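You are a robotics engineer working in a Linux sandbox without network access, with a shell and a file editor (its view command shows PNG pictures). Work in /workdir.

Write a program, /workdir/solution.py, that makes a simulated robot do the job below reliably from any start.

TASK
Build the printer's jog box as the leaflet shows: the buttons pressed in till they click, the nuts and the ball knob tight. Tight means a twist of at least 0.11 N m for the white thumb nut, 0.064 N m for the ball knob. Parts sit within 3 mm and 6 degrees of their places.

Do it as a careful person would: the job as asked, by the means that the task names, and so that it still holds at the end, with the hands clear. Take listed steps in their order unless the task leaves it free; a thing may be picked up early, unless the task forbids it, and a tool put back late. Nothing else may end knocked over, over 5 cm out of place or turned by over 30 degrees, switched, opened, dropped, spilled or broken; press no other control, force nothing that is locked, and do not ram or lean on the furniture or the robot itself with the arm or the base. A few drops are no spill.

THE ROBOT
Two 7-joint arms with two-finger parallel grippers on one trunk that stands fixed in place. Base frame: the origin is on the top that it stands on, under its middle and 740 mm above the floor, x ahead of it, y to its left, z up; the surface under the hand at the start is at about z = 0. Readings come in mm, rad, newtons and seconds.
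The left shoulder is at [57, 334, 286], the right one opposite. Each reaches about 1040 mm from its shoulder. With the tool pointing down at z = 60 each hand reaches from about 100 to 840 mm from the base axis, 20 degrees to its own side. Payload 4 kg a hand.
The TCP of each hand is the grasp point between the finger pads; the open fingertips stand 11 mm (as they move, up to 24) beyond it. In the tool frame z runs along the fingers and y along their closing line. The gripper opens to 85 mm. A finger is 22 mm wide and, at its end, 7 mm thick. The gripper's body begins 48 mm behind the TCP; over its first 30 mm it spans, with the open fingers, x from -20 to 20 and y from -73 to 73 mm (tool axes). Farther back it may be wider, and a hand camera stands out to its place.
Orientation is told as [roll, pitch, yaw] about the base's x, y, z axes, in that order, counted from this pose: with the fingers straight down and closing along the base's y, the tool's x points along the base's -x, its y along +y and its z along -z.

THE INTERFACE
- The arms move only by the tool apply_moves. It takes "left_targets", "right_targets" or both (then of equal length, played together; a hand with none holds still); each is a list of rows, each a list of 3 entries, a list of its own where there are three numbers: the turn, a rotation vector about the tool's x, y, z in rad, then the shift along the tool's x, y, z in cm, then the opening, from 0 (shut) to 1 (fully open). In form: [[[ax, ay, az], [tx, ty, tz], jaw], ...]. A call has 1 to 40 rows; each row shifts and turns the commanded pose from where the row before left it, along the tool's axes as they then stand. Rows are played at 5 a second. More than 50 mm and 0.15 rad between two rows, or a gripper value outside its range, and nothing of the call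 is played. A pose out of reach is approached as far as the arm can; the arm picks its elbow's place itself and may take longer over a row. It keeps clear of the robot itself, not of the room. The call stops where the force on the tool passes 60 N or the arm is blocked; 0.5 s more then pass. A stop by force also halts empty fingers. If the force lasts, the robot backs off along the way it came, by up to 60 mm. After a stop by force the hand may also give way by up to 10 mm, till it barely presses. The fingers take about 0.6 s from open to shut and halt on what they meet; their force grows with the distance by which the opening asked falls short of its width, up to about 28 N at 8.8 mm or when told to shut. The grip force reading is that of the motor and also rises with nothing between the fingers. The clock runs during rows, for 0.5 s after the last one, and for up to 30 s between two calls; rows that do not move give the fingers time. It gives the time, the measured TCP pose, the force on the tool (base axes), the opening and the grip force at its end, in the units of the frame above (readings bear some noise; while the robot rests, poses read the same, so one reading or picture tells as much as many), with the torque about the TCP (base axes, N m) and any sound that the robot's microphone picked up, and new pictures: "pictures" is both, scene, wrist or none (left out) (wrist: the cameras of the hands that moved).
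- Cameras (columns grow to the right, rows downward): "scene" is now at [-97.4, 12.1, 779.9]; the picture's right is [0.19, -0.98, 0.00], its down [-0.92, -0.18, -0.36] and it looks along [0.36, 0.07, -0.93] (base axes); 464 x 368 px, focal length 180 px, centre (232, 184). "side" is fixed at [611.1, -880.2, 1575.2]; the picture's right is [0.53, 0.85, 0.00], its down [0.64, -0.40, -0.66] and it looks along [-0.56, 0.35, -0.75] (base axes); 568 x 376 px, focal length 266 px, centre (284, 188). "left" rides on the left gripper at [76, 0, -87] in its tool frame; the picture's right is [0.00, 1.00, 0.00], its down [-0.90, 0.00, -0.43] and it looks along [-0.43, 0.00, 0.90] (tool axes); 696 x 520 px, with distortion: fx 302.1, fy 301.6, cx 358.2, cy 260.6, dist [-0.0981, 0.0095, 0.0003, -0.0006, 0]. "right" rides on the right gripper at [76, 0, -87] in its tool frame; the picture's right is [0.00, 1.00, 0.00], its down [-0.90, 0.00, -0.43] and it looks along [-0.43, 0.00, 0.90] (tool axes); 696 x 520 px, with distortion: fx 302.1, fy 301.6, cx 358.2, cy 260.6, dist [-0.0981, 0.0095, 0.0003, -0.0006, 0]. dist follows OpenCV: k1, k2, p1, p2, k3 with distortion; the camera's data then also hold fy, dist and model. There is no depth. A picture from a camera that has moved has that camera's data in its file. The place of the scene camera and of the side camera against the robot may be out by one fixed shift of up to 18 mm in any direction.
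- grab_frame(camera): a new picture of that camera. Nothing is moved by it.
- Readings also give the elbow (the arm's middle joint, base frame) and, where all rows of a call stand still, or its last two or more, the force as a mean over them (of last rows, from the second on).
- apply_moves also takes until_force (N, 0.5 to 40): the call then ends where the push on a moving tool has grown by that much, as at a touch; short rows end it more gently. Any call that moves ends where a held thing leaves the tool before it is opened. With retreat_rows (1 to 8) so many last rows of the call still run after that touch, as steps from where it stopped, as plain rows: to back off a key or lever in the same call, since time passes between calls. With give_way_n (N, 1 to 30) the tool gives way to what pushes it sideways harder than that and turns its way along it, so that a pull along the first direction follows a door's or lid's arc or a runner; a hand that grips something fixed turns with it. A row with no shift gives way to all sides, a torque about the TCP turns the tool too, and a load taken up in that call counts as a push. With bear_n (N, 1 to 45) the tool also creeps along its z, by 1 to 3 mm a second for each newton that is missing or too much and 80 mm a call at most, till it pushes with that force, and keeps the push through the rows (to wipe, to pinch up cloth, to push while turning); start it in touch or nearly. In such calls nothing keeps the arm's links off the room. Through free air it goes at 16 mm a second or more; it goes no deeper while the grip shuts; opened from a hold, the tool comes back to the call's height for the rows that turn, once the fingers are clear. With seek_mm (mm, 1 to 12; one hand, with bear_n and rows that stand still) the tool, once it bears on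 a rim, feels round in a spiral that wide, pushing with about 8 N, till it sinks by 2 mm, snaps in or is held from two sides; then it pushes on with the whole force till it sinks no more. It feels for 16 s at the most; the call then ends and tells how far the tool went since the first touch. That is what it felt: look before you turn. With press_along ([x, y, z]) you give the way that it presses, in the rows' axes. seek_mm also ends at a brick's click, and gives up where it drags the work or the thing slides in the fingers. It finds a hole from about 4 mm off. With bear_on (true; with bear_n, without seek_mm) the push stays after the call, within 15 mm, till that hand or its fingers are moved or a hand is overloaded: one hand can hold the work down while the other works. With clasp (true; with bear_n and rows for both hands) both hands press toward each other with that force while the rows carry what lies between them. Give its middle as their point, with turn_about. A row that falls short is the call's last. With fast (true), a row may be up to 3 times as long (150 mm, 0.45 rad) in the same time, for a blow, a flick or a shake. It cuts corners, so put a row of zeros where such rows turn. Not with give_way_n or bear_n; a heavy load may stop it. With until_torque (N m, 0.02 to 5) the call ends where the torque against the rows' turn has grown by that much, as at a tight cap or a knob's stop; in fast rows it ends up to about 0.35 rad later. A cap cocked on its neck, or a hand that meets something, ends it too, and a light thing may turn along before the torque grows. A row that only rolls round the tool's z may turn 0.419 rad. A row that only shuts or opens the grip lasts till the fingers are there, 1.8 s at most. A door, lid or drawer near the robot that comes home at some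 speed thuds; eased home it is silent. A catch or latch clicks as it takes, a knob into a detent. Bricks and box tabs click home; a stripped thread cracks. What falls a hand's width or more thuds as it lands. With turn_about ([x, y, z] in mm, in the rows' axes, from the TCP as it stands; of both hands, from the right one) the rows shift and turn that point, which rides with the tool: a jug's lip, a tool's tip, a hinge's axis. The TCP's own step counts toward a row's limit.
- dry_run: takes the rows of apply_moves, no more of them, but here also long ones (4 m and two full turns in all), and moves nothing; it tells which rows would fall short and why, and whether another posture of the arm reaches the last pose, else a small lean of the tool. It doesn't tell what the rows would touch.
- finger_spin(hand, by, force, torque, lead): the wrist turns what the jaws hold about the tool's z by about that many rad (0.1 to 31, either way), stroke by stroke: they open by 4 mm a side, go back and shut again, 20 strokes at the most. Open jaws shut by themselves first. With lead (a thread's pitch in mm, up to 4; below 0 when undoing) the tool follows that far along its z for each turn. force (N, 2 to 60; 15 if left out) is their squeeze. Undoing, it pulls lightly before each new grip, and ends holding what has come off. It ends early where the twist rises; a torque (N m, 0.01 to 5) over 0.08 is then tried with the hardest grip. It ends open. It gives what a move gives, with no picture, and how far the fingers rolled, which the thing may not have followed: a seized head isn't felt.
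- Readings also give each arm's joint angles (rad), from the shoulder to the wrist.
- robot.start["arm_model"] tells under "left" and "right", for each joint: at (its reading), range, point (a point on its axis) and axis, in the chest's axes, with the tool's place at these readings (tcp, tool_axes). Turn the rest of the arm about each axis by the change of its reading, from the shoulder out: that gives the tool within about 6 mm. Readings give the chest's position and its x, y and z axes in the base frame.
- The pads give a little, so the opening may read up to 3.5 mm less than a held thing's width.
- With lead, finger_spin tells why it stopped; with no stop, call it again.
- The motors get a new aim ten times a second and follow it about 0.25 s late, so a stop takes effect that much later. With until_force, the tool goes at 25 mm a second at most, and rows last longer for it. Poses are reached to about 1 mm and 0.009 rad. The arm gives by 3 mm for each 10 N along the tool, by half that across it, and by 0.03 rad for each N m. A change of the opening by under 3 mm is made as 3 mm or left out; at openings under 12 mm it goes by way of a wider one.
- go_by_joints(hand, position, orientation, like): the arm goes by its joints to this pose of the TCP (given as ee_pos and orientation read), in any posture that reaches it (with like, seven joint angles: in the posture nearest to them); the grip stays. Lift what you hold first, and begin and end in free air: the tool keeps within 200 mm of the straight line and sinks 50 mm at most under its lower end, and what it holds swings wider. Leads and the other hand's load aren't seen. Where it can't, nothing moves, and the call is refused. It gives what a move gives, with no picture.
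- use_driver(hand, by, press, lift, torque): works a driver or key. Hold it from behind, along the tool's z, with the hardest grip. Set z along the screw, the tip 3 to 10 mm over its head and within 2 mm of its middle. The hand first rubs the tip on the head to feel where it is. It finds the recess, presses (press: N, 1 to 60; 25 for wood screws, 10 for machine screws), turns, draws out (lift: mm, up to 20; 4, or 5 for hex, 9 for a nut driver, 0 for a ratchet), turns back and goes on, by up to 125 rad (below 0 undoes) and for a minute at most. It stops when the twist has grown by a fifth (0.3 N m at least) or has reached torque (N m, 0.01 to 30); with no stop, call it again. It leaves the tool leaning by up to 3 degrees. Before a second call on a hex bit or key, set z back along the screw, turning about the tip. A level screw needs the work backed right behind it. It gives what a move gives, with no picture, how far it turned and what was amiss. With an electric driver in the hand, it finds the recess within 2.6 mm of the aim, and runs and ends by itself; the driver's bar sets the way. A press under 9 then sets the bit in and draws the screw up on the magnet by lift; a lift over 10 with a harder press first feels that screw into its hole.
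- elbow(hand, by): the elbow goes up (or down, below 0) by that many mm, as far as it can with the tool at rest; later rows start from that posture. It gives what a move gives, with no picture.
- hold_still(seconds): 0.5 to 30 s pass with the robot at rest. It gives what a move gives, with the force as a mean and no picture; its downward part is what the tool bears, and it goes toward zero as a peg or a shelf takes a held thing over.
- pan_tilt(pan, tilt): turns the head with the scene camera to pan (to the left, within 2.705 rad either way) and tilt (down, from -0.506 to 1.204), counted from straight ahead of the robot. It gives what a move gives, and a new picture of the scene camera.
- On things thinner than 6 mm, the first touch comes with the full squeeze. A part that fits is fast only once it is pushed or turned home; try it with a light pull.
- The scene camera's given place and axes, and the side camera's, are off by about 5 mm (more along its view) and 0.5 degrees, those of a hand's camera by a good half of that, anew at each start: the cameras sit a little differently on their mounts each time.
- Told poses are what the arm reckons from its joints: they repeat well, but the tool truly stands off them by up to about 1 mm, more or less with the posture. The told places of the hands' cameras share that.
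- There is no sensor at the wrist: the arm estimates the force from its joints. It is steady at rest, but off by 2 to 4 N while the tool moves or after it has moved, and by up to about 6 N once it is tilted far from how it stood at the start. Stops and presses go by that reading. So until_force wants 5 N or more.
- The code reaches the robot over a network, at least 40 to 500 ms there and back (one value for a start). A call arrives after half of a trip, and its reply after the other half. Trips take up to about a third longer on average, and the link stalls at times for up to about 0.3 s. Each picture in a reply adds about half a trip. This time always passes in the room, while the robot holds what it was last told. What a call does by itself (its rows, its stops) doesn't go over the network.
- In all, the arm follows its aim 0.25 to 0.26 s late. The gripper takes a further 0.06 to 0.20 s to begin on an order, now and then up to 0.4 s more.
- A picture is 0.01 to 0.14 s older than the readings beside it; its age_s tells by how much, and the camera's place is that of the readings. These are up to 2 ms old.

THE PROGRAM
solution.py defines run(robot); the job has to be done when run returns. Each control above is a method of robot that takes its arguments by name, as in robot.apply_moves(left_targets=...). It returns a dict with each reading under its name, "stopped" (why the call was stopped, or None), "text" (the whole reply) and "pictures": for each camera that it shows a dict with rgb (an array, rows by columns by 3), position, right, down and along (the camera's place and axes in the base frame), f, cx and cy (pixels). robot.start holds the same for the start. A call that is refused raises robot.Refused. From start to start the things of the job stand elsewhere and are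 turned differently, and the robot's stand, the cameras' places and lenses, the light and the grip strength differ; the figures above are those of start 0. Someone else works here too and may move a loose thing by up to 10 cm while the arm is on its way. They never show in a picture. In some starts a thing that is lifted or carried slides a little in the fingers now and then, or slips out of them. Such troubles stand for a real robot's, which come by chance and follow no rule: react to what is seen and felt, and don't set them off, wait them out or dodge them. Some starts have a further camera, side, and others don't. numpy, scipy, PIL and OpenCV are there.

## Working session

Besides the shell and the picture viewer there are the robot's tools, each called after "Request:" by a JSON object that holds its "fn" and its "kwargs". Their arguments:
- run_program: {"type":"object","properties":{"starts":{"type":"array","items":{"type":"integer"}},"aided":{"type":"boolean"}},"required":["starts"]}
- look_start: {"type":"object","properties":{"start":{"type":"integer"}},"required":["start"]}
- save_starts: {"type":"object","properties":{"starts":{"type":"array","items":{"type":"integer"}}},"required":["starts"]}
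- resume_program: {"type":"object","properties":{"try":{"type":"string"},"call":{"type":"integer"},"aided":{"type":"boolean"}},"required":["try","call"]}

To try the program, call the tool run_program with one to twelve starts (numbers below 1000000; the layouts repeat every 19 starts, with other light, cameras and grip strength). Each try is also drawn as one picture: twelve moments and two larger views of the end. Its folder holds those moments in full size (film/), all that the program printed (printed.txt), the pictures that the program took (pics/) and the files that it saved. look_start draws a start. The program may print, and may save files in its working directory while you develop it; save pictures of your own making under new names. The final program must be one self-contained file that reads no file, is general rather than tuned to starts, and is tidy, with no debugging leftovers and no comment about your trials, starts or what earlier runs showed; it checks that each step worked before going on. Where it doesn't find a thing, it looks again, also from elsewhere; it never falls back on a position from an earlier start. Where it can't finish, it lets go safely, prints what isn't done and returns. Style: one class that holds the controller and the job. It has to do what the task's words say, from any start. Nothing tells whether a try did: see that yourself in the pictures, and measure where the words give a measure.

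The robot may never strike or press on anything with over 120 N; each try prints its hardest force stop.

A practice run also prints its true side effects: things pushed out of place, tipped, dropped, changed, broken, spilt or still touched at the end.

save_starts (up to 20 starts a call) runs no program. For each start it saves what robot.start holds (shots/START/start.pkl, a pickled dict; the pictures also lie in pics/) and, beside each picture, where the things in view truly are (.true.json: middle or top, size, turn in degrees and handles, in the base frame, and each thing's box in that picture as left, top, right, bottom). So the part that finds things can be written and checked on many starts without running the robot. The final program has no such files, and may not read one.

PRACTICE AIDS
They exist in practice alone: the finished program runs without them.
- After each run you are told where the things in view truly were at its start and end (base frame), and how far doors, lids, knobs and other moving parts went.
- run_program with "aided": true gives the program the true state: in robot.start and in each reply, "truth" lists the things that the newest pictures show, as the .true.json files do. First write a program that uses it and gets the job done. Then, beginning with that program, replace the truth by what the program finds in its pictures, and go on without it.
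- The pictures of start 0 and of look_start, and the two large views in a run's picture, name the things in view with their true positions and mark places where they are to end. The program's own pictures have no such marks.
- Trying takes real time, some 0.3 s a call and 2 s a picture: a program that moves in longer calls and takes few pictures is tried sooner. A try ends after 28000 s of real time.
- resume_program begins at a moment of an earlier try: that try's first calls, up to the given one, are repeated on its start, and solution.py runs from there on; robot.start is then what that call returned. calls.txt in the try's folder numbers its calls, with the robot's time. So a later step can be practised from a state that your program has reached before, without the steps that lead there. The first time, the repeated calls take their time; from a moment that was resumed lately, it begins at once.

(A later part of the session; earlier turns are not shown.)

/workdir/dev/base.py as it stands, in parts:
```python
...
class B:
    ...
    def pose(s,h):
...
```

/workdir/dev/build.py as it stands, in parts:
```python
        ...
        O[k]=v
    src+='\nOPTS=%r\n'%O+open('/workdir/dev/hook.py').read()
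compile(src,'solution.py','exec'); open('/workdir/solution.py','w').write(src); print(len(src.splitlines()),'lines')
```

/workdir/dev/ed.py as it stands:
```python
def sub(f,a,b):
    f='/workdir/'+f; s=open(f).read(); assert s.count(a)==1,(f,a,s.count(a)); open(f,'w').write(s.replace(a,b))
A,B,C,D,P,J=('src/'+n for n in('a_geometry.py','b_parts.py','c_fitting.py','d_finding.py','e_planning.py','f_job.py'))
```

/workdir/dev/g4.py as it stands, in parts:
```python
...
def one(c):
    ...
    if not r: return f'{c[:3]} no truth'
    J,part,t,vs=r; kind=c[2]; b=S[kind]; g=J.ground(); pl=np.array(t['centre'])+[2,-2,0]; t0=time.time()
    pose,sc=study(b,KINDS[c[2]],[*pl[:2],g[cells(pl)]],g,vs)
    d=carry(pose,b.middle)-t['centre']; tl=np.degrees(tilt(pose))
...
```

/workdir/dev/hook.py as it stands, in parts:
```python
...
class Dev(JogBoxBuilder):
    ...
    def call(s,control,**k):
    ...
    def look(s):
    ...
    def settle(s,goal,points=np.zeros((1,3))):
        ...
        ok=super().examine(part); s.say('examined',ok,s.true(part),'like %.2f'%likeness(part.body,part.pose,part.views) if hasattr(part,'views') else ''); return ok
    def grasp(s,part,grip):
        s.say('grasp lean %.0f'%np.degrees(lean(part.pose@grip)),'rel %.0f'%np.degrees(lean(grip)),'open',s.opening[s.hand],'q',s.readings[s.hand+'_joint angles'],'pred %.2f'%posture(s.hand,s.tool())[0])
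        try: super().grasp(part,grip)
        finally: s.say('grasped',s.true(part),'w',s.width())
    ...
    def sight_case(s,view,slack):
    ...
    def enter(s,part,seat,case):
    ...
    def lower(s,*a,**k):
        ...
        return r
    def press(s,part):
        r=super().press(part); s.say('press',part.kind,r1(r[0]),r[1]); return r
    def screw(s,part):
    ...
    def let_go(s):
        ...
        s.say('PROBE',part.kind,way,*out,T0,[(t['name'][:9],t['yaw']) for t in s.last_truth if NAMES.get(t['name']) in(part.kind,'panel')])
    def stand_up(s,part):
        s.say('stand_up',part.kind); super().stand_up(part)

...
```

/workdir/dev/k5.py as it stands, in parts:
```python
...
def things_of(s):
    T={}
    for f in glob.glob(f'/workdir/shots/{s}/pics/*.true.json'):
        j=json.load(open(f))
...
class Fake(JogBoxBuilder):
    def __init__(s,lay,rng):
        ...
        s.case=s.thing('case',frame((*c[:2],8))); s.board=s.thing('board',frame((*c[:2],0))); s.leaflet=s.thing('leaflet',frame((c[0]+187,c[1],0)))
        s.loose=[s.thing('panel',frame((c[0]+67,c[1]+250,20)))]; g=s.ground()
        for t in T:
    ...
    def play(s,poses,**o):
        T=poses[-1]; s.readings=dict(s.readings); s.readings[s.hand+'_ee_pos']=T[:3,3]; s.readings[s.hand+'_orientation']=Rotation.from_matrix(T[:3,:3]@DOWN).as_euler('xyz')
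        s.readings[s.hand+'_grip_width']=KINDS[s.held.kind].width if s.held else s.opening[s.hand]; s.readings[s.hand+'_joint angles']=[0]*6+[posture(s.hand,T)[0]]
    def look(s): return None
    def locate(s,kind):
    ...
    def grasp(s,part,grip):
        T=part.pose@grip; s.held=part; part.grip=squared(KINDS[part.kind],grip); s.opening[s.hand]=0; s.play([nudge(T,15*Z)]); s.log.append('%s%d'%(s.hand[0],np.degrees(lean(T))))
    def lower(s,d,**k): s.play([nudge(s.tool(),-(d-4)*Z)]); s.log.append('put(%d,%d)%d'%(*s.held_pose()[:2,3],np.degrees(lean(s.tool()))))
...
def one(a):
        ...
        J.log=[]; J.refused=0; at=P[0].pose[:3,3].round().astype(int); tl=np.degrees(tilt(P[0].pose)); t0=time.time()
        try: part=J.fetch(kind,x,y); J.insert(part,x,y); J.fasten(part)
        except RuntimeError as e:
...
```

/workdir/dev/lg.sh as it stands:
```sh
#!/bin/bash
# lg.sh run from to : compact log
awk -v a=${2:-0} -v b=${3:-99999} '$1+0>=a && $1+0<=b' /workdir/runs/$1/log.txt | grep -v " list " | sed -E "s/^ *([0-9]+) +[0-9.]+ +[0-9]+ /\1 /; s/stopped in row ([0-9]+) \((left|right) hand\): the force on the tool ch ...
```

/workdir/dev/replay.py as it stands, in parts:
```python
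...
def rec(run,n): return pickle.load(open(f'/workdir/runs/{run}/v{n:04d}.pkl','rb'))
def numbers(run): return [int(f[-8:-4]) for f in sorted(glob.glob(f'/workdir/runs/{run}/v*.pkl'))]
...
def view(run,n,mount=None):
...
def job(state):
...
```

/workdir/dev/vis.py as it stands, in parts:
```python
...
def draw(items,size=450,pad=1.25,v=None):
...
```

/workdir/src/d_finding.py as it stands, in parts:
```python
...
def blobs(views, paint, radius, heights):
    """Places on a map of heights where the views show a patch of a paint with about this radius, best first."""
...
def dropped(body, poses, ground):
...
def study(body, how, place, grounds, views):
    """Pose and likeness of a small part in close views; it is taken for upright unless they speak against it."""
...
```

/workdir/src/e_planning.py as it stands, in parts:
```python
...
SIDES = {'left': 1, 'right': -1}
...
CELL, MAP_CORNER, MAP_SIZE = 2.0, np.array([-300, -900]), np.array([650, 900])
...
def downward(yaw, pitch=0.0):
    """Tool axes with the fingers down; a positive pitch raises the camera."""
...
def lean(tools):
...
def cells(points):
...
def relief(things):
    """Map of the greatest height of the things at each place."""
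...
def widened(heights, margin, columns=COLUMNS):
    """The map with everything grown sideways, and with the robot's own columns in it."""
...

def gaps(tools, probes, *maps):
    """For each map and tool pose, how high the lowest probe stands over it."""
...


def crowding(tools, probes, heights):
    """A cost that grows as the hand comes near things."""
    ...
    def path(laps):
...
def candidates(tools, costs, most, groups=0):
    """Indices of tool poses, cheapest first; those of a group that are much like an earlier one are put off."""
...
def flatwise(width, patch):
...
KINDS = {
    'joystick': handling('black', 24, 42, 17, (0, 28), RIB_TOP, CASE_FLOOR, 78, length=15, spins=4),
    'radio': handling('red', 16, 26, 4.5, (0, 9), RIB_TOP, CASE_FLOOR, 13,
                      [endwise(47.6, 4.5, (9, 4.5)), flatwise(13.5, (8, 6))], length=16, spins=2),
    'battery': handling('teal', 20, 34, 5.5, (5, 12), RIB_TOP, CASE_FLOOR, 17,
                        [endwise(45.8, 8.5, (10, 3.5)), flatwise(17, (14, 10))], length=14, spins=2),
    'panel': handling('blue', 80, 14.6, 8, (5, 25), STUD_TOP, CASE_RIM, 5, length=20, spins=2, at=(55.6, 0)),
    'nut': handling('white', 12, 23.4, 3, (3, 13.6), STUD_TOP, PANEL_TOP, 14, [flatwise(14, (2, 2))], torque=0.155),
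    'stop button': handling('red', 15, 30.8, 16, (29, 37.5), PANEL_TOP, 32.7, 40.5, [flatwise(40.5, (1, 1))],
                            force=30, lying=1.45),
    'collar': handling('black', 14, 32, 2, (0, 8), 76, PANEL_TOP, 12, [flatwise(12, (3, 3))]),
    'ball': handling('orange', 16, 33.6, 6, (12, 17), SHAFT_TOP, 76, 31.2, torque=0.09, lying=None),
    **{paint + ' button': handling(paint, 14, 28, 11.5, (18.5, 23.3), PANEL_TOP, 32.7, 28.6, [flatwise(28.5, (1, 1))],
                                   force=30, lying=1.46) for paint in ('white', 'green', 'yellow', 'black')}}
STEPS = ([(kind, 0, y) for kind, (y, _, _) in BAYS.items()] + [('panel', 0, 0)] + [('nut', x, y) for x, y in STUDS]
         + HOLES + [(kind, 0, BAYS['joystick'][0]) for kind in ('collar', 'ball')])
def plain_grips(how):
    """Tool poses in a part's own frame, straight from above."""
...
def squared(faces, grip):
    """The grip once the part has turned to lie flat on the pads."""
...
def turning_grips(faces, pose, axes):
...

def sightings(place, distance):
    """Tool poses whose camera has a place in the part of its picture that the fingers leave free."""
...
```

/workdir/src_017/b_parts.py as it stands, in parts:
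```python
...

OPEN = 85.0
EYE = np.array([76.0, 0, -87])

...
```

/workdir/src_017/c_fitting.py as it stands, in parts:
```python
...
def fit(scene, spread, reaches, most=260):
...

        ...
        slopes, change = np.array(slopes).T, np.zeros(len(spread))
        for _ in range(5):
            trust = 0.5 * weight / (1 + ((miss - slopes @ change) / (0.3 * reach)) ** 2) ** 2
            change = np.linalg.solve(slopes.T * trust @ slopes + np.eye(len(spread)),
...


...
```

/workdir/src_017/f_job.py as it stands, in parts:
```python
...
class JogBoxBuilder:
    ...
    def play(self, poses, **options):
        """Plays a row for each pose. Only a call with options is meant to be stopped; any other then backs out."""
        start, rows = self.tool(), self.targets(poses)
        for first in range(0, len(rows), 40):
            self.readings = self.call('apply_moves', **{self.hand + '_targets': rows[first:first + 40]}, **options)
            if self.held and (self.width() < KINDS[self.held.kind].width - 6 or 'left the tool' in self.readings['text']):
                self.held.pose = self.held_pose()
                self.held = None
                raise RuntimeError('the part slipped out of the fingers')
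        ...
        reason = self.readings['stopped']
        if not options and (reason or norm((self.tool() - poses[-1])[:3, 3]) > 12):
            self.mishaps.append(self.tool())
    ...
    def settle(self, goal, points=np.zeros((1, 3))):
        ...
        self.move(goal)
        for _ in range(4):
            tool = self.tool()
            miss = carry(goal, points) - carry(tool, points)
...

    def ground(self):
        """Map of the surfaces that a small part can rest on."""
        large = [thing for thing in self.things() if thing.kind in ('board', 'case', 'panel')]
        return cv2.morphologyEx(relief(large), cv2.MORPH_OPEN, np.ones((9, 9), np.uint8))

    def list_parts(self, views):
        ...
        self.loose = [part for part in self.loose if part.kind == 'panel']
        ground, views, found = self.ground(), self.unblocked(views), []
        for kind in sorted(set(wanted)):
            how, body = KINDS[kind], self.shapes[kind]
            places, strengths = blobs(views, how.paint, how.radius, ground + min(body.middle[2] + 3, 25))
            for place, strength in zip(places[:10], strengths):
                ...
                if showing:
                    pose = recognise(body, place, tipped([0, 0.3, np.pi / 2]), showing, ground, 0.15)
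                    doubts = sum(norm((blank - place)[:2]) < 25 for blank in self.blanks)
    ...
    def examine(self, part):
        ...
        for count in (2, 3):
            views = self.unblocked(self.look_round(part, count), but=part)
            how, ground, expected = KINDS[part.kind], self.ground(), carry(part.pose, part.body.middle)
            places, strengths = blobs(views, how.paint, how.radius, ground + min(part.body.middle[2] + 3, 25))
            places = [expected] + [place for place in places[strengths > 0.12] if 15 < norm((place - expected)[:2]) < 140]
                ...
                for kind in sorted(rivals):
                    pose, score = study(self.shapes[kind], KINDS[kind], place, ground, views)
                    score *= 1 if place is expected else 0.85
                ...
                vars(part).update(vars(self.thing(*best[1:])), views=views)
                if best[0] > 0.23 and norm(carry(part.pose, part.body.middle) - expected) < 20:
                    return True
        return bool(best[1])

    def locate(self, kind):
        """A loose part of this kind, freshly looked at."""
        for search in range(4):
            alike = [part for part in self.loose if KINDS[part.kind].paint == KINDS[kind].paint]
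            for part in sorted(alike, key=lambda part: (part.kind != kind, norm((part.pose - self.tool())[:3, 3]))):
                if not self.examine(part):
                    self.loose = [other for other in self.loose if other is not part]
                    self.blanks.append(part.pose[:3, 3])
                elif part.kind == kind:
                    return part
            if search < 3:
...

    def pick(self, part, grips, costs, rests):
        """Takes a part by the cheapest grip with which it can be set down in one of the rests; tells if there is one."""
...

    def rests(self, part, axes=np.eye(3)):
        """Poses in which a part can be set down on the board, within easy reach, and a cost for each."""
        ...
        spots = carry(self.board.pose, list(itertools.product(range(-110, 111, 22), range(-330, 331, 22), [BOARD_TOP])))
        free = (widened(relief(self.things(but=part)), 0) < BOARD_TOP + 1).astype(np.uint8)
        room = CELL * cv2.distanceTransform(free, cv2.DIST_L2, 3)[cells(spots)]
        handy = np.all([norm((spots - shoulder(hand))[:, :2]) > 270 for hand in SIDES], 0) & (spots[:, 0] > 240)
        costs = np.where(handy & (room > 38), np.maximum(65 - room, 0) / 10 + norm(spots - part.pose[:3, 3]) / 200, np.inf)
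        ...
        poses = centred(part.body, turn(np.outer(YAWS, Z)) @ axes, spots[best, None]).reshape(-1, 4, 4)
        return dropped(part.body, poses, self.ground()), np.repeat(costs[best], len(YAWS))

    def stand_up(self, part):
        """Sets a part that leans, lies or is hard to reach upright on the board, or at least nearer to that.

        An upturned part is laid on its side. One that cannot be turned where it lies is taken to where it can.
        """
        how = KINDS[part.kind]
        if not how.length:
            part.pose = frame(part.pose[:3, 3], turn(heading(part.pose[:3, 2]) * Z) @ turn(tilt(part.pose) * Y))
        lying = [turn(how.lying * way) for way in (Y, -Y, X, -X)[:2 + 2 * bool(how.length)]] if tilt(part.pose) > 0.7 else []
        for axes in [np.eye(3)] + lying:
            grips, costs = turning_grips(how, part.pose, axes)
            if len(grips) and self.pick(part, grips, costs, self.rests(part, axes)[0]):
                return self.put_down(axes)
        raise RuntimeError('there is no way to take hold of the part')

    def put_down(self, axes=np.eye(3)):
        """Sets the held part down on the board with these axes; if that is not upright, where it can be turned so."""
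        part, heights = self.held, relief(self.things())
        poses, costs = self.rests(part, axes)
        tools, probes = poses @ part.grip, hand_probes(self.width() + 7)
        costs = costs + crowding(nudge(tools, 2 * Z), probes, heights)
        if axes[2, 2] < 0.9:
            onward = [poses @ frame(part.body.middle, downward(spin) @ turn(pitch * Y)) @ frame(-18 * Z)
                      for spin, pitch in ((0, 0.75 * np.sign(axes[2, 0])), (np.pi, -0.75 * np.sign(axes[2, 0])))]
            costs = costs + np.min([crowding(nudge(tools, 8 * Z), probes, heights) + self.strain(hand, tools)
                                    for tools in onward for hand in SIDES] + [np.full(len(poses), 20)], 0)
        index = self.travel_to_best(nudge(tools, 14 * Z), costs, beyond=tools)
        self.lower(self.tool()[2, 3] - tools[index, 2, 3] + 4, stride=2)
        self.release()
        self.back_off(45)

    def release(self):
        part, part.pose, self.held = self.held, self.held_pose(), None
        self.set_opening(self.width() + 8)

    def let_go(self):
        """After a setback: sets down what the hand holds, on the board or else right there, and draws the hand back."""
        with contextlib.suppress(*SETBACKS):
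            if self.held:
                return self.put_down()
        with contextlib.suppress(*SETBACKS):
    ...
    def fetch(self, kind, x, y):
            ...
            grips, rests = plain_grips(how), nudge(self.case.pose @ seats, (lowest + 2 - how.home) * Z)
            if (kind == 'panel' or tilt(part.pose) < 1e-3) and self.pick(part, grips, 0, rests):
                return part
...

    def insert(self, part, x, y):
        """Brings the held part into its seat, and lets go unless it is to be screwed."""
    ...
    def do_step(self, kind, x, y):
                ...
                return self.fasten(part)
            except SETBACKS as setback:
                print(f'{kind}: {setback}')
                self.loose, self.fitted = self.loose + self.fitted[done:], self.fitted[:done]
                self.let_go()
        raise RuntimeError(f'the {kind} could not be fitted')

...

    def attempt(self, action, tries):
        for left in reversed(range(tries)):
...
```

```bash
cd /workdir/dev; export PYTHONPATH=/workdir/dev; cat > /tmp/p3.py <<'E'
from ed import *
sub(J,'''        start, rows = self.tool(), self.targets(poses)
        for first''','''        start, rows = self.tool(), self.targets(poses)
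        give = 0.4 * norm(self.readings[self.hand + '_ft_force'])
        for first''')
sub(J,'''            if self.held and (self.width() < KINDS[self.held.kind].width - 6 or 'left the tool' in self.readings['text']):
                self.held.pose = self.held_pose()
''','''            if self.held and (self.width() < self.held.width - 6 or 'left the tool' in self.readings['text']):
                self.held.pose = dropped(self.held.body, self.held_pose(), self.grounds()[0])
''')
sub(J,"norm((self.tool() - poses[-1])[:3, 3]) > 12):","norm((self.tool() - poses[-1])[:3, 3]) > 12 + give):")
sub(J,'''    def ground(self):
        """Map of the surfaces that a small part can rest on."""
        large = [thing for thing in self.things() if thing.kind in ('board', 'case', 'panel')]
        return cv2.morphologyEx(relief(large), cv2.MORPH_OPEN, np.ones((9, 9), np.uint8))
''','''    def grounds(self):
        """Maps of the broad surfaces that a small part can lie on, and of all that it can lean on."""
        large = [thing for thing in self.things() if thing.kind in ('board', 'case', 'panel')]
        broad = cv2.morphologyEx(relief(large), cv2.MORPH_OPEN, np.ones((9, 9), np.uint8))
        return cv2.erode(broad, None), cv2.dilate(relief(large + self.fitted), None)
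''')
sub(J,"ground, views, found = self.ground(), self.unblocked(views), []","grounds, views, found = self.grounds(), self.unblocked(views), []")
sub(J,"blobs(views, how.paint, how.radius, ground + min(body.middle[2] + 3, 25))","blobs(views, how.paint, how.radius, grounds[0] + min(body.middle[2] + 3, 25))")
sub(J,"showing, ground, 0.15)","showing, grounds, 0.15)")
sub(J,"how, ground, expected = KINDS[part.kind], self.ground(),","how, grounds, expected = KINDS[part.kind], self.grounds(),")
sub(J,"how.radius, ground + min(part.body.middle[2] + 3, 25))","how.radius, grounds[0] + min(part.body.middle[2] + 3, 25))")
sub(J,"KINDS[kind], place, ground, views)","KINDS[kind], place, grounds, views)")
sub(J,"dropped(part.body, poses, self.ground())","dropped(part.body, poses, self.grounds()[0])")

s=open('/workdir/'+J).read()
a=s.index('    def pick('); b=s.index('    def rests(')
s=s[:a]+'''    def pick(self, part, faces, grips, costs, rests):
        """Takes a part by the cheapest grip with which it can be set down in one of the rests; tells if there is one."""
        heights, tools = relief(self.things(but=part)), part.pose @ grips
        behind = -carry(invert(grips), part.body.corners)[..., 2].min(1)
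        ways = list(itertools.product(SIDES, (14, 7)))
        room = {spare: crowding(tools, hand_probes(faces.width, faces.width + spare), heights) + 14 / spare
                for spare in (14, 7)}
        costs = np.where(behind < PALM - 4, costs, np.inf)
        costs = np.concatenate([costs + room[spare] + self.effort(hand, tools) for hand, spare in ways])
        probes, refusals = hand_probes(faces.width + 7), 0
        for choice in candidates(np.tile(tools, (4, 1, 1)), costs, 150, np.repeat([0, 1], 2 * len(tools))):
            (hand, spare), index = ways[choice // len(tools)], choice % len(tools)
            ends = rests @ squared(faces, grips[index])
            ends = ends[self.strain(hand, ends) < 3]
            if refusals == 10 or not len(ends) or np.isinf(crowding(ends, probes, heights)).all():
                continue
            self.use(hand)
            if self.opening[hand] != faces.width + spare:
                self.set_opening(faces.width + spare)
            distance = min(behind[index] + fingertip(faces.width) + 10, 50)
            if self.travel(tools[index] @ frame(-distance * Z), beyond=[tools[index]]):
                self.grasp(part, faces, grips[index])
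                return True
            refusals += 1
        return False

    def grasp(self, part, faces, grip):
        """From just over a part: makes sure that it is still there, goes down and closes on it."""
        views = self.unblocked([self.look()], but=part)
        spread = [2, 2, 0, 0, 0, 0.05] if tilt(part.pose) < 1e-3 else [2, 2, 2, 0.05, 0.05, 0.05]
        poses = [refine(part.body, part.pose, part.views + 2 * views, spread)]
        poses.append(refine(part.body, poses[0], views, [3, 3, 0, 0, 0, 0.03], (7, 5, 3, 2, 2)))
        supports = np.array([edge_support(part.body, pose, views) for pose in poses]) * [1, 0.75]
        part.pose = poses[supports.argmax()]
        if supports.max() < 0.28:
            raise RuntimeError('the part is no longer there')
        goal = part.pose @ grip
        self.settle(goal @ frame(-8 * Z), np.array([fingertip(faces.width) * Z]))
        self.move(goal, 3, until_force=8)
        arrived = norm((self.tool() - goal)[:3, 3]) < 3
        if arrived:
            self.set_opening(0)
        if not -4.5 < self.width() - faces.width < 2.5:
            self.mishaps.append(goal)
            raise RuntimeError('the fingers did not close on the part' if arrived else 'the fingers met something')
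        slip = (invert(goal) @ self.tool())[:3, 3] * [1, 0, 1]
        self.held, part.grip, part.width = part, squared(faces, grip) @ frame(slip), faces.width
        self.move(nudge(self.tool(), 15 * Z), 8)

'''+s[b:]
a=s.index('    def stand_up('); b=s.index('    def release(')
s=s[:a]+'''    def stand_up(self, part):
        """Sets a part that leans, lies or is hard to reach upright on the board, or at least nearer to that.

        An upturned part is laid on its side. One that cannot be turned where it lies is taken to where it can.
        """
        how = KINDS[part.kind]
        if not how.length:
            part.pose = frame(part.pose[:3, 3], turn(heading(part.pose[:3, 2]) * Z) @ turn(tilt(part.pose) * Y))
        turns = [0 * X]
        if tilt(part.pose) > 0.7:
            turns += [how.lying * way for way in (X, -X, Y, -Y)[2 * (not how.length):]] + [np.pi * Y]
        for axes, faces in itertools.product(turn(turns), how.pinches):
            grips, costs = turning_grips(faces, part.pose, axes)
            if len(grips) and self.pick(part, faces, grips, costs, self.rests(part, axes)[0]):
                return self.put_down(axes)
        self.drag(part)

    def drag(self, part):
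        """With a fingertip on it, draws a part that cannot be gripped toward where there is more room."""
        heights, middle = relief(self.things(but=part)), carry(part.pose, part.body.middle)
        spots = carry(part.pose, part.body.skin.spots)
        free = widened(heights, 0) < spots[:, 2].min() + 4
        ways = turn(np.outer(YAWS, Z))[:, :, 0]
        way = ways[clearance(free)[cells(middle + np.multiply.outer([10, 20, 30, 40], ways))].sum(0).argmax()]
        spots = spots[(spots[:, 2] > relief([part])[cells(spots)] - 1) & (part.body.skin.normals @ part.pose[2, :3] > 0.7)]
        tips = np.concatenate([frame(axes=downward(YAWS, pitch)) @ frame((10 * np.sign(pitch), 0, -fingertip(0)))
                               for pitch in (0, 0.4, 0.8, -0.4)])
        tools = (frame(spots[::len(spots) // 30 + 1, None]) @ tips).reshape(-1, 4, 4)
        costs = crowding(tools, hand_probes(0), heights) + norm(carry(tools, [fingertip(0) * Z])[:, 0] - middle) / 10
        self.use(min(SIDES, key=lambda hand: (costs + self.effort(hand, tools)).min()))
        self.set_opening(0)
        self.travel_to_best(nudge(tools, 15 * Z), costs, beyond=tools)
        self.lower(20, stride=2)
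        self.move(nudge(self.tool(), 40 * way), 4, bear_n=6)
        part.pose = nudge(part.pose, 30 * way)
        self.move(nudge(self.tool(), 30 * Z))

    def put_down(self, axes=np.eye(3)):
        """Sets the held part down on the board with these axes; if that is not upright, where it can be turned so."""
        part, heights = self.held, relief(self.things())
        poses, costs = self.rests(part, axes)
        tools, probes = poses @ part.grip, hand_probes(self.width() + 7)
        costs = costs + crowding(nudge(tools, 2 * Z), probes, heights)
        if axes[2, 2] < 0.9:
            middles, yaws = carry(poses, [part.body.middle])[:, 0], heading(poses[:, :3, 2].T)
            onward = [frame(middles + 8 * Z, downward(yaws + spin, pitch)) @ frame(-18 * Z)
                      for spin, pitch in ((0, 0.75), (np.pi, -0.75))]
            costs = costs + np.min([np.minimum(crowding(tools, probes, heights) + self.strain(hand, tools), 20)
                                    for tools in onward for hand in SIDES], 0)
        index = self.travel_to_best(nudge(tools, 14 * Z), costs, beyond=tools)
        self.lower(self.tool()[2, 3] - tools[index, 2, 3] + 4, stride=2)
        self.release()
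        self.back_off(45)

'''+s[b:]
open('/workdir/'+J,'w').write(s)
sub(J,'''        free = (widened(relief(self.things(but=part)), 0) < BOARD_TOP + 1).astype(np.uint8)
        room = CELL * cv2.distanceTransform(free, cv2.DIST_L2, 3)[cells(spots)]
''','''        room = clearance(widened(relief(self.things(but=part)), 0) < BOARD_TOP + 1)[cells(spots)]
''')
sub(P,'''def gaps(tools''','''def clearance(free):
    """Map of how far it is to the nearest place that is not free."""
    return CELL * cv2.distanceTransform(free.astype(np.uint8), cv2.DIST_L2, 3)


def gaps(tools''')
sub(B,"OPEN = 85.0\n","OPEN, PALM = 85.0, 48.0\n")
sub(J,"        for _ in range(4):\n            part = self.locate(kind)","        for _ in range(5):\n            part = self.locate(kind)")
sub(J,"self.pick(part, grips, 0, rests)","self.pick(part, how.pinches[0], grips, 0, rests)")
sub('dev/hook.py','def grasp(s,part,grip):','def grasp(s,part,faces,grip):')
sub('dev/hook.py','super().grasp(part,grip)','super().grasp(part,faces,grip)')
sub('dev/k5.py','def grasp(s,part,grip):','def grasp(s,part,faces,grip):')
sub('dev/k5.py','part.grip=squared(KINDS[part.kind],grip);','part.grip=squared(faces,grip); part.width=faces.width;')
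sub('dev/k5.py',"KINDS[s.held.kind].width if s.held","s.held.width if s.held")
sub('dev/k5.py',"s.log.append('%s%d'%(s.hand[0],np.degrees(lean(T))))","s.log.append('%s%d/w%d'%(s.hand[0],np.degrees(lean(T)),faces.width))")
sub('dev/k5.py',"g=s.ground()","g=cv2.dilate(s.grounds()[0],None)")
sub('dev/g4.py',"g=J.ground()","g=J.grounds()")
sub('dev/g4.py',"g[cells(pl)]","g[0][cells(pl)]")
E
python /tmp/p3.py; time python g4.py > /tmp/g4_new.txt; grep -c . /tmp/g4_new.txt; grep "<<<" /tmp/g4_new.txt; grep -E "radio|batt|joy" /tmp/g4_new.txt
```

```text
0Traceback (most recent call last):
  File "/workdir/dev/g4.py", line 2, in <module>
    from replay import *
  File "/workdir/dev/replay.py", line 1, in <module>
    from vis import *
  File "/workdir/dev/vis.py", line 4, in <module>
    for _f in sorted(glob.glob('/workdir/src/[a-f]_*.py')): exec(compile(open(_f).read(),_f,'exec'))
                                                            ~~~~^^^^^^^^^^^^^^^^^^^^^^^^^^^^^^^^^^^^
  File "/workdir/src/a_geometry.py", line 9, in <module>
    import cv2
ModuleNotFoundError: No module named 'cv2'

real	0m0.251s
user	0m0.242s
sys	0m0.045s
```

```bash
cd /workdir/dev; time python g4.py > /tmp/g4_new.txt; grep -c . /tmp/g4_new.txt; grep "<<<" /tmp/g4_new.txt; grep -E "radio|batt|joy" /tmp/g4_new.txt
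```

```text
80
008_start3   222 ball          d[0.4, 0.7, 0.7]    tilt   0/ 48 yaw   0.0 like 0.66  <<<
008_start6    97 ball          d[0.2, 0.1, 1.2]    tilt   0/ 48 yaw   0.0 like 0.75  <<<
008_start7   115 ball          d[-0.7, 0.1, 2.0]   tilt   0/ 81 yaw   0.0 like 0.74  <<<
008_start3   129 battery       d[-0.2, 1.9, 0.7]   tilt  14/ 14 yaw  -0.3 like 0.41  
008_start3   154 battery       d[-1.0, 1.7, -0.1]  tilt   0/  0 yaw   0.1 like 0.46  
008_start6   279 battery       d[-0.1, -1.1, -1.2] tilt   0/  0 yaw   0.4 like 0.47  
008_start7   290 battery       d[-1.6, 0.7, -0.7]  tilt   0/  0 yaw   0.7 like 0.46  
008_start12  282 battery       d[0.1, 0.5, 0.5]    tilt  12/ 10 yaw   0.7 like 0.34  
008_start12  305 battery       d[1.0, 0.7, -0.2]   tilt   0/  0 yaw  -0.2 like 0.59  
008_start3    66 joystick      d[-0.9, 1.6, 0.7]   tilt   0/  0 yaw  -0.6 like 0.41  
008_start6    66 joystick      d[-0.1, -0.3, -0.4] tilt   0/  0 yaw   0.2 like 0.51  
008_start7    66 joystick      d[-0.1, 0.1, 0.4]   tilt   0/  0 yaw   0.9 like 0.56  
008_start7    84 joystick      d[-0.2, -0.3, -0.4] tilt   0/  0 yaw   1.4 like 0.55  
008_start12   66 joystick      d[-0.3, 0.7, 0.0]   tilt   0/  0 yaw  -0.8 like 0.57  
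008_start3   169 radio         d[-0.3, 1.2, 1.2]   tilt  24/ 26 yaw   0.2 like 0.35  
008_start3   192 radio         d[-0.8, 0.6, 1.6]   tilt   0/  0 yaw  -0.6 like 0.53  
008_start6   176 radio         d[0.4, -0.2, -0.4]  tilt   0/  0 yaw  -0.9 like 0.58  
008_start6   199 radio         d[0.7, -0.8, -0.3]  tilt   0/  0 yaw  -0.1 like 0.57  
008_start7   257 radio         d[0.4, 0.7, 0.8]    tilt   0/  0 yaw  -0.1 like 0.59  
008_start7   275 radio         d[-0.8, -0.8, 1.5]  tilt   0/  0 yaw   0.3 like 0.62  
008_start12  232 radio         d[-0.4, 0.5, 0.4]   tilt  15/ 17 yaw  -1.5 like 0.35  
real	1m52.822s
user	3m15.954s
sys	0m3.746s
```

```bash
cd /workdir/dev; python - <<'E'
from ed import *
sub(J,'''        goal = part.pose @ grip
        self.settle(goal @ frame(-8 * Z), np.array([fingertip(faces.width) * Z]))
        self.move(goal, 3, until_force=8)
        arrived = norm((self.tool() - goal)[:3, 3]) < 3
        if arrived:
            self.set_opening(0)
        if not -4.5 < self.width() - faces.width < 2.5:
            self.mishaps.append(goal)
            raise RuntimeError('the fingers did not close on the part' if arrived else 'the fingers met something')
        slip = (invert(goal) @ self.tool())[:3, 3] * [1, 0, 1]
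        self.held, part.grip, part.width = part, squared(faces, grip) @ frame(slip), faces.width
        self.move(nudge(self.tool(), 15 * Z), 8)
''','''        self.close_at(part.pose @ grip, faces.width)
        miss = (invert(part.pose @ grip) @ self.tool())[:3, 3] * [1, 0, 1]
        self.held, part.grip, part.width = part, squared(faces, grip) @ frame(miss), faces.width
        self.move(nudge(self.tool(), 15 * Z), 8)

    def close_at(self, goal, width):
        """Feels its way down to a pose, and there closes the fingers on something of this width."""
        self.settle(goal @ frame(-8 * Z), np.array([fingertip(width) * Z]))
        self.move(goal, 3, until_force=8)
        arrived = norm((self.tool() - goal)[:3, 3]) < 3
        if arrived:
            self.set_opening(0)
        if not -4.5 < self.width() - width < 2.5:
            self.mishaps.append(goal)
            raise RuntimeError('the fingers did not close on the part' if arrived else 'the fingers met something')
''')
sub(P,"STUD_TOP, CASE_RIM, 5, length=20","STUD_TOP, CASE_RIM, 24.6, length=20")
s=open('/workdir/'+J).read()
a=s.index('    def insert('); b=s.index('    def attempt(')
s=s[:a]+'''    def admit(self, part, seat):
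        """Counts a part as fitted."""
        self.loose, part.seat = [other for other in self.loose if other is not part], seat
        self.fitted.append(part)
        self.set_case(self.case.pose)

    def go_over(self, part):
        """Takes the open hand over a fitted part and finds the case anew; gives the tool's pose for gripping it."""
        how = KINDS[part.kind]
        grips, self.opening[self.hand] = part.seat @ plain_grips(how), how.width + 10
        tools = nudge(self.case.pose @ grips, (self.seats(part.kind, 0, 0)[1] + 2 - how.home) * Z)
        costs = crowding(tools, hand_probes(how.width + 10), relief(self.things(but=part)))
        grip = grips[self.travel_to_best(nudge(tools, 40 * Z), costs)]
        case = self.sight_case(self.look(), 3)
        if case is None:
            self.find_case()
            raise RuntimeError('the case has been moved')
        return case @ grip

    def screw(self, part):
        """With the fingers round a nut or the ball: turns it till it is tight."""
        how = KINDS[part.kind]
        reach = how.tips + fingertip(how.width)
        height = min(self.tool()[2, 3] - BOARD_TOP - reach, how.entry - 1)
        for _ in range(7):
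            self.readings = self.call('finger_spin', hand=self.hand, by=31, force=15, torque=how.torque, lead=1)
            self.opening[self.hand] = self.width()
            height = max(height - abs(self.readings['fingers rolled']) / (2 * np.pi), how.home)
            if self.width() < how.width:
                raise RuntimeError('it has come off its thread')
            case = self.sight_case(self.look(), 3)
            if 'torque asked for' in self.readings['text']:
                return
            if case is not None:
                axes = downward(heading(-self.tool()[:3, 0]))
                self.settle(frame(carry(case, (*part.seat[:2, 3], height + reach)), axes), np.array([20 * Z]))
        raise RuntimeError('it does not get tight')

    def press(self, part, force):
        """Presses on a fitted part with the fingertips; gives how far it stands proud, and whether it clicked."""
        how = KINDS[part.kind]
        opening = 15 if part.kind == 'collar' else 0
        spot = carry(part.pose, (*how.at, how.top + fingertip(opening)))
        self.move(nudge(self.tool(), max(spot[2] + 14 - self.tool()[2, 3], 0) * Z))
        self.set_opening(opening)
        self.move(frame((*spot[:2], self.tool()[2, 3]), downward(heading(-self.tool()[:3, 0]))))
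        self.lower(self.tool()[2, 3] - spot[2] + 3 + 0.4 * force, force, stride=2)
        proud, clicked = self.tool()[2, 3] - spot[2], 'heard' in self.readings['text']
        self.move(nudge(self.tool(), (20 + 0.4 * force) * Z))
        return proud, clicked

    def fasten(self, part):
        """Screws or presses a part home, and checks by touch that it is."""
        how = KINDS[part.kind]
        if how.torque:
            self.screw(part)
        for _ in range(2):
            proud, clicked = self.press(part, how.force)
            if abs(proud) < 2 and (clicked or how.force < 20):
                return
        if not -2 < proud < 0.8:
            raise RuntimeError(f'it stands {proud:.1f} mm off its seat')

    def mount(self, kind, x, y):
        """Fetches a part, brings it into its seat and fastens it."""
        part = self.fetch(kind, x, y)
        for _ in range(2):
            seat, case = self.approach(part, x, y)
            if self.enter(part, seat, case):
                if not KINDS[kind].torque:
                    self.release()
                self.held = None
                self.admit(part, seat)
                return self.fasten(part)
        raise RuntimeError('the part does not go in')

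    def salvage(self, kind, x, y):
        """A part that was last known at its seat may be in it after all: feels for it, and fastens it if so."""
        how, seat = KINDS[kind], self.seats(kind, x, y)[0][0]
        for part in self.loose:
            if part.kind == kind and norm((part.pose - self.case.pose @ seat)[:2, 3]) < 25 and not self.held:
                self.admit(part, seat)
                goal = self.go_over(part)
                proud, _ = self.press(part, 8)
                if not -2 < proud < (8 if how.torque else 3):
                    raise RuntimeError('it is not in its seat')
                if how.torque:
                    self.set_opening(how.width + 10)
                    self.close_at(nudge(goal, max(proud, 0) * Z), how.width)
                return self.fasten(part)

    def do_step(self, kind, x, y):
        done, self.mishaps = len(self.fitted), []
        for attempt, way in itertools.product(range(7), (self.mount, self.salvage)):
            try:
                if attempt in (3, 5) and way == self.mount:
                    self.search(kind, attempt // 2)
                way(kind, x, y)
            except SETBACKS as setback:
                print(f'{kind}: {setback}')
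                self.loose, self.fitted = self.loose + self.fitted[done:], self.fitted[:done]
                self.let_go()
            if len(self.fitted) > done:
                return
        raise RuntimeError(f'the {kind} could not be fitted')

    def put_back(self, home):
        """Screwing makes the box wander: slides it back by the panel's tab."""
        panel, ends = next(part for part in self.fitted if part.kind == 'panel'), [(0, 100, 0), (0, -100, 0)]
        if 1.5 < norm(carry(self.case.pose, ends) - carry(home, ends)).max() < 40:
            self.close_at(self.go_over(panel), KINDS['panel'].width)
            self.move(home @ invert(self.case.pose) @ self.tool(), 2, until_force=20)
            self.set_opening(self.width() + 10)
            self.set_case(home)
            self.back_off(45)

'''+s[b:]
open('/workdir/'+J,'w').write(s)
sub(J,'''        except SETBACKS as setback:
            print(f'Stopped, as {setback}. Not fitted:', ', '.join(kind for kind, _, _ in STEPS[len(self.fitted):]) or 'nothing')
''','''        except SETBACKS as setback:
            left = ', '.join(kind for kind, _, _ in STEPS[len(self.fitted):])
            print(f'Stopped, as {setback}. Not fitted: {left or "nothing"}')
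            self.let_go()
''')
sub('dev/hook.py','def press(s,part):\n        r=super().press(part);','def press(s,part,force):\n        r=super().press(part,force);')
sub('dev/k5.py',"part=J.fetch(kind,x,y); J.insert(part,x,y); J.fasten(part)","J.mount(kind,x,y)")
E
time python k5.py 0 16 3 -v
```

```text
16 radio(190,398)t0: l29/w26 put(334,-192)29 l0/w26 r0 14s
   joystick(122,215)t8: l24/w42 put(334,-192)29 r0/w42 r0 11s
   yellow button(234,-333)t84: r44/w28 put(334,-192)40 r0/w28 r0 12s
   collar(437,-249)t27: r17/w32 put(400,-258)9 r0/w32 r0 14s
3 radio(257,374)t26: l14/w26 put(296,198)10 l0/w26 r0 14s
   battery(173,267)t14: r28/w34 put(296,176)29 r0/w34 r0 11s
   nut(498,39)t90: l17/w23 put(340,234)17 l59/w23 put(340,242)29 l0/w23 r0 23s
   black button(286,-358)t0: r10/w28 put(340,-264)9 r0/w28 r0 6s
real	1m35.568s
user	2m56.802s
sys	0m2.349s
```

```bash
cd /workdir; grep -n "    def " src/f_job.py | sed -n 30,70p | awk '{print $3}' | cut -d'(' -f1 | paste -sd' '; W=170 dev/lg.sh 017_start54 0 9999 | grep -E "green|yellow" | head -8; grep -E "list (green|yellow)" runs/017_start54/log.txt | head -2 | cut -c1-170; ls runs/017_start54/step*
```

```text
find_panel calibrate scene grounds list_parts taken examine locate search pick grasp close_at rests stand_up drag put_down release let_go seats fetch sight_part sight_case sight_shaft approach enter over height admit go_over screw press fasten mount salvage do_step put_back attempt build
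387 l ==== STEP 7 green button
395 r examined True green button [202.2,-338.1,13.1] tilt 83 yaw -86.4 | TRUE d[0.2,-0.1,0.1] tilt 84 yaw -56.0 z[-5.0,31.0] like 0.39
395 r stand_up green button
402 r examined True green button [202.4,-338.0,13.3] tilt 84 yaw -75.5 | TRUE d[0.4,0.0,0.3] tilt 84 yaw -56.0 z[-5.0,31.0] like 0.41
402 r stand_up green button
409 r examined True green button [201.9,-338.2,13.3] tilt 83 yaw -18.6 | TRUE d[-0.1,-0.2,0.3] tilt 84 yaw -56.0 z[-5.0,31.0] like 0.40
409 r stand_up green button
450 r examined True green button [201.8,-338.4,13.6] tilt 84 yaw -17.6 | TRUE d[-0.2,-0.4,0.6] tilt 84 yaw -56.0 z[-5.0,31.0] like 0.38
  54   84.0  188 l  list yellow button [229.9, -345.0, 13.0] tilt 94 yaw -99.2 low -1.6
  54   84.0  188 l  list green button [202.1, -334.3, 13.4] tilt 89 yaw -8.2 low -0.5
runs/017_start54/step00.pkl
runs/017_start54/step01.pkl
runs/017_start54/step02.pkl
runs/017_start54/step03.pkl
runs/017_start54/step04.pkl
runs/017_start54/step05.pkl
runs/017_start54/step06.pkl
runs/017_start54/step07.pkl
```

```bash
cd /workdir/dev; cat > k8.py <<'E'
"""fake-arm fetch from a recorded state: k8.py run n kind"""
import sys
A=sys.argv[1:]; sys.argv=sys.argv[:1]
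from k5 import *
def fake(run,n):
    J=Fake(0,np.random.default_rng(0)); R=job(rec(run,n)['state'])
    for k in('board','leaflet','case','loose','fitted'): setattr(J,k,getattr(R,k))
    mv=J.move
    def move(goal,stride=20,**o):
        if 'bear_n' in o: J.log.append('DRAG tip%s lean%d by%s'%(carry(J.tool(),[fingertip(0)*Z])[0].round(),np.degrees(lean(J.tool())),(goal-J.tool())[:2,3].round()))
        mv(goal,stride,**o)
    J.move=move
    return J
if __name__=='__main__':
    J=fake(A[0],int(A[1])); t0=time.time()
    for p in J.loose:
        if p.kind==A[2]: print(carry(p.pose,p.body.middle).round(),np.degrees(tilt(p.pose)))
    try: J.fetch(*[s for s in STEPS if s[0]==A[2]][0])
    except RuntimeError as e: print('FAIL',e)
    print(J.log,'refused',J.refused,'%.0fs'%(time.time()-t0))
E
ls ../runs/017_start54/v04[0-1]*; ls ../runs/017_start42/v00[89]*; (python k8.py 017_start54 402 "green button" & python k8.py 017_start42 $(ls ../runs/017_start42/v00[89]* | sed -n 2p | sed 's/.*v0*//;s/.pkl//') radio; wait)
```

```text
../runs/017_start54/v0402.pkl
../runs/017_start54/v0406.pkl
../runs/017_start54/v0409.pkl
../runs/017_start54/v0413.pkl
../runs/017_start54/v0416.pkl
../runs/017_start54/v0419.pkl
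../runs/017_start42/v0080.pkl
../runs/017_start42/v0084.pkl
../runs/017_start42/v0087.pkl
../runs/017_start42/v0090.pkl
../runs/017_start42/v0093.pkl
../runs/017_start42/v0096.pkl
[ 202. -338.   13.] 83.3092420936465
[102. 329.   8.] 0.0
FAIL there is no way for the arm
[] refused 0 11sTraceback (most recent call last):
  File "/workdir/dev/k8.py", line 18, in <module>
    try: J.fetch(*[s for s in STEPS if s[0]==A[2]][0])
         ~~~~~~~^^^^^^^^^^^^^^^^^^^^^^^^^^^^^^^^^^^^^^
  File "/workdir/src/f_job.py", line 516, in fetch
    self.stand_up(part)
    ~~~~~~~~~~~~~^^^^^^
  File "/workdir/src/f_job.py", line 442, in stand_up
    self.drag(part)
    ~~~~~~~~~^^^^^^
  File "/workdir/src/f_job.py", line 459, in drag
    self.lower(20, stride=2)
    ~~~~~~~~~~^^^^^^^^^^^^^^
  File "/workdir/dev/k5.py", line 47, in lower
    def lower(s,d,**k): s.play([nudge(s.tool(),-(d-4)*Z)]); s.log.append('put(%d,%d)%d'%(*s.held_pose()[:2,3],np.degrees(lean(s.tool()))))
                                                                                          ~~~~~~~~~~~^^
  File "/workdir/src/f_job.py", line 105, in held_pose
    return self.tool() @ invert(self.held.grip)
                                ^^^^^^^^^^^^^^
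AttributeError: 'NoneType' object has no attribute 'grip'
```

```bash
cd /workdir/dev; cat > /tmp/t.py <<'E'
import sys; sys.path.insert(0,'/workdir/dev')
from k8 import *
J=fake('017_start54',402); part=[p for p in J.loose if p.kind=='green button'][0]; how=KINDS[part.kind]
print(J.board.pose[:3,3],[(p.kind,carry(p.pose,p.body.middle).round(),p.pose[:3,2].round(2)) for p in J.loose if p.kind in('green button','yellow button')])
part.pose = frame(part.pose[:3, 3], turn(heading(part.pose[:3, 2]) * Z) @ turn(tilt(part.pose) * Y))
H=relief(J.things(but=part))
for ax in (0*X,how.lying*Y,-how.lying*Y):
  for f in how.pinches:
    g,c=turning_grips(f,part.pose,turn(ax)); T=part.pose@g
    if not len(g): print('none'); continue
    cr=crowding(T,hand_probes(f.width,f.width+7),H); gp=gaps(T,hand_probes(f.width,f.width+7),widened(H,2))[0]
    print(ax.round(1),f.width,len(g),np.isfinite(cr).sum(),gp.max().round(1),[np.isfinite(cr+J.strain(h,T)).sum() for h in SIDES])
v=view('017_start54',402); w=view('017_start54',409)
Image.fromarray(np.hstack([draw([(p.body,p.pose,x) for p in J.loose if p.kind in('green button','yellow button')],420,1.8) for x in (v,w)])).save('/tmp/a.png')
E
rm -f /tmp/a.png; python /tmp/t.py
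```

```text
[ 2.90075713e+02  5.18141049e+01 -6.84745545e-10] [('yellow button', array([ 230., -345.,   13.]), array([ 0.  ,  1.  , -0.07])), ('green button', array([ 202., -338.,   13.]), array([ 0.05, -0.99,  0.12]))]
[0. 0. 0.] 28 478 0 -7.8 [np.int64(0), np.int64(0)]
none
[0.  1.5 0. ] 28 1953 0 -7.8 [np.int64(0), np.int64(0)]
[0.  1.5 0. ] 28.5 456 0 -0.2 [np.int64(0), np.int64(0)]
none
none
```

View /tmp/a.png

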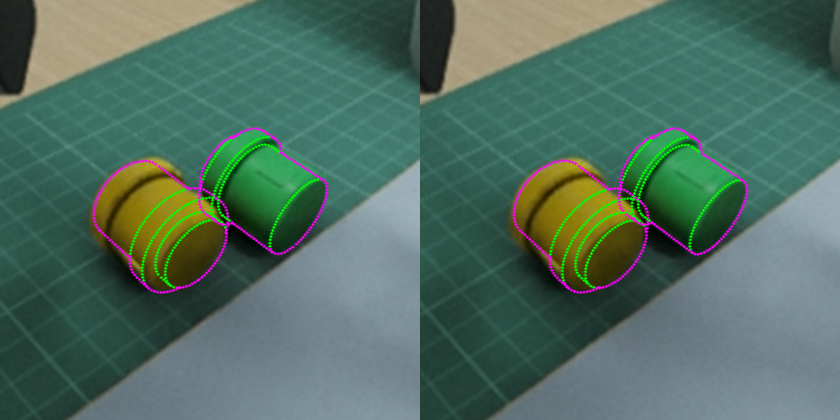

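```bash
cd /workdir/dev; cat > /tmp/t.py <<'E'
import sys; sys.path.insert(0,'/workdir/dev')
from k8 import *
J=fake('017_start42',84); part=[p for p in J.loose if p.kind=='radio'][0]
heights=relief(J.things(but=part)); spots = carry(part.pose, part.body.skin.spots)
ok=(spots[:, 2] > relief([part])[cells(spots)] - 1) & (part.body.skin.normals @ part.pose[2, :3] > 0.7); spots=spots[ok]
print(len(spots),np.sort(norm(spots[:,:2]-(60,330)))[-12:].round(),np.sort(norm(spots[::len(spots)//30+1,:2]-(60,330)))[-5:].round())
for pitch in (0,.4,.8,1.0,-.4):
    tips=frame(axes=downward(YAWS, pitch)) @ frame((10 * np.sign(pitch), 0, -fingertip(0)))
    tools = (frame(spots[:, None]) @ tips).reshape(-1, 4, 4)
    cr=crowding(tools,hand_probes(0),heights)
    print(pitch,np.isfinite(cr).sum(),[np.isfinite(cr+J.strain(h,tools)).sum() for h in SIDES],carry(tips[0],finger_solids(0)[-1].corners)[:,2].min().round(1))
v=view('017_start42',80); Image.fromarray(np.hstack([draw([(part.body,part.pose,x)],420,3) for x in (v,view('017_start42',numbers('017_start42')[numbers('017_start42').index(80)-1]))])).save('/tmp/a.png')
E
rm -f /tmp/a.png; python /tmp/t.py
```

```text
159 [59. 59. 59. 60. 60. 61. 61. 62. 62. 63. 64. 66.] [52. 54. 56. 56. 56.]
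0 0 [np.int64(0), np.int64(0)] 0.0
0.4 0 [np.int64(0), np.int64(0)] -0.4
0.8 0 [np.int64(0), np.int64(0)] -0.7
1.0 6 [np.int64(6), np.int64(3)] -0.8
-0.4 0 [np.int64(0), np.int64(0)] -0.4
```

View /tmp/a.png

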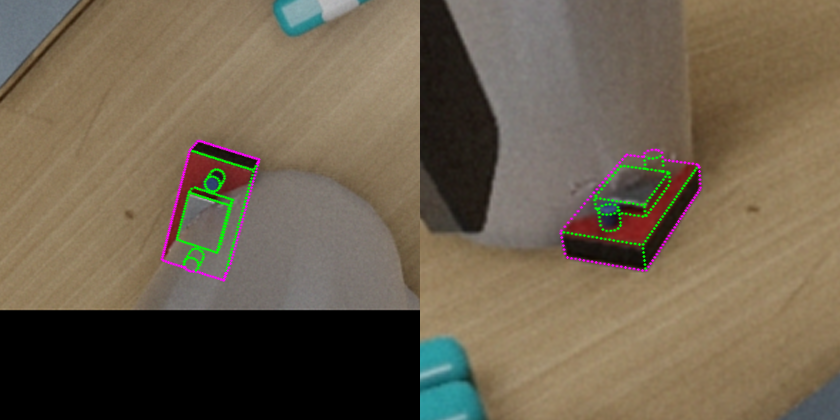

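```bash
cd /workdir/dev; python - <<'E'
from ed import *
s=open('/workdir/'+J).read()
a=s.index('    def drag('); b=s.index('    def put_down(')
s=s[:a]+'''    def drag(self, part):
        """With a fingertip on it, draws a part that cannot be gripped toward where there is more room."""
        heights, middle = relief(self.things(but=part)), carry(part.pose, part.body.middle)
        spots = carry(part.pose, part.body.skin.spots)
        room, ways = clearance(widened(heights, 0) < spots[:, 2].min() + 4), turn(np.outer(YAWS, Z))[:, :, 0]
        way = ways[room[cells(middle + np.multiply.outer([10, 20, 30, 40], ways))].sum(0).argmax()]
        on_top = (spots[:, 2] > relief([part])[cells(spots)] - 1) & (part.body.skin.normals @ part.pose[2, :3] > 0.7)
        tools = touches(spots[on_top])
        tips = carry(tools, [fingertip(0) * Z])[:, 0]
        costs = crowding(tools, hand_probes(0), heights) + (norm(tips - middle) - 0.7 * (tips - middle) @ way) / 5
        self.use(min(SIDES, key=lambda hand: (costs + self.effort(hand, tools)).min()))
        self.set_opening(0)
        self.travel_to_best(nudge(tools, 15 * Z), costs, beyond=tools)
        self.lower(22, 9, stride=2)
        self.move(nudge(self.tool(), 40 * way), 4, until_force=25)
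        part.pose = nudge(part.pose, 30 * way)
        self.move(nudge(self.tool(), 30 * Z))

'''+s[b:]
open('/workdir/'+J,'w').write(s)
sub(P,'''def sightings(''','''def touches(spots):
    """Tool poses in which the lowest edge of the shut fingers rests on one of these spots."""
    leans = [(0, 0), (0.5, 0), (-0.5, 0), (1, 0), (1, np.pi / 2), (1, -np.pi / 2)]
    axes = np.concatenate([downward(YAWS, pitch) @ turn(spin * Z) for pitch, spin in leans])
    tools = frame(axes=axes) @ frame(np.sign(axes[:, 2].round(3)) * [10, 6, fingertip(0)])
    return (frame(spots[:, None]) @ tools).reshape(-1, 4, 4)


def sightings(''')
sub(P,"[flatwise(14, (2, 2))]","[flatwise(14, (4, 4))]")
sub(P,"[flatwise(40.5, (1, 1))]","[flatwise(40.5, (4, 4))]")
sub(P,"[flatwise(28.5, (1, 1))]","[flatwise(28.5, (4, 4))]")
sub(P,"[flatwise(12, (3, 3))]","[flatwise(12, (5, 5))]")
sub(J,'''            views = self.unblocked(self.look_round(part, count), but=part)
''','''            pictures = self.look_round(part, count)
            views = self.unblocked(pictures, but=part)
''')
sub(J,'''                if best[0] > 0.23 and norm(carry(part.pose, part.body.middle) - expected) < 20:
                    return True
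        return bool(best[1])
''','''                if best[0] > 0.23 and norm(carry(part.pose, part.body.middle) - expected) < 20:
                    break
        self.check_neighbours(part, pictures)
        return bool(best[1])

    def check_neighbours(self, part, pictures):
        """Puts right the poses of the loose parts beside this one, which the fingers have to pass."""
        for other in self.loose:
            place = carry(other.pose, other.body.middle)
            if other is not part and other.kind != 'panel' and norm((place - part.pose[:3, 3])[:2]) < 65:
                pose, score = study(other.body, KINDS[other.kind], place, self.grounds(), self.unblocked(pictures, other))
                if score > 0.23:
                    other.pose = pose
''')
sub('dev/k5.py',"def lower(s,d,**k): s.play([nudge(s.tool(),-(d-4)*Z)]); s.log.append(","def lower(s,d,*a,**k): s.play([nudge(s.tool(),-(d-4)*Z)]); s.held and s.log.append(")
sub('dev/k8.py',"if 'bear_n' in o:","if o.get('until_force')==25:")
E
(python k8.py 017_start54 402 "green button" & python k8.py 017_start42 84 radio; wait)
```

```text
[ 202. -338.   13.] 83.3092420936465
['r30/w28', 'put(326,-178)30', 'r43/w28', 'put(355,-190)40', 'r0/w28'] refused 0 20s
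[102. 329.   8.] 0.0
FAIL there is no way for the arm
['DRAG tip[121. 315.  11.] lean57 by[40.  0.]', 'l50/w47'] refused 52 27s
```

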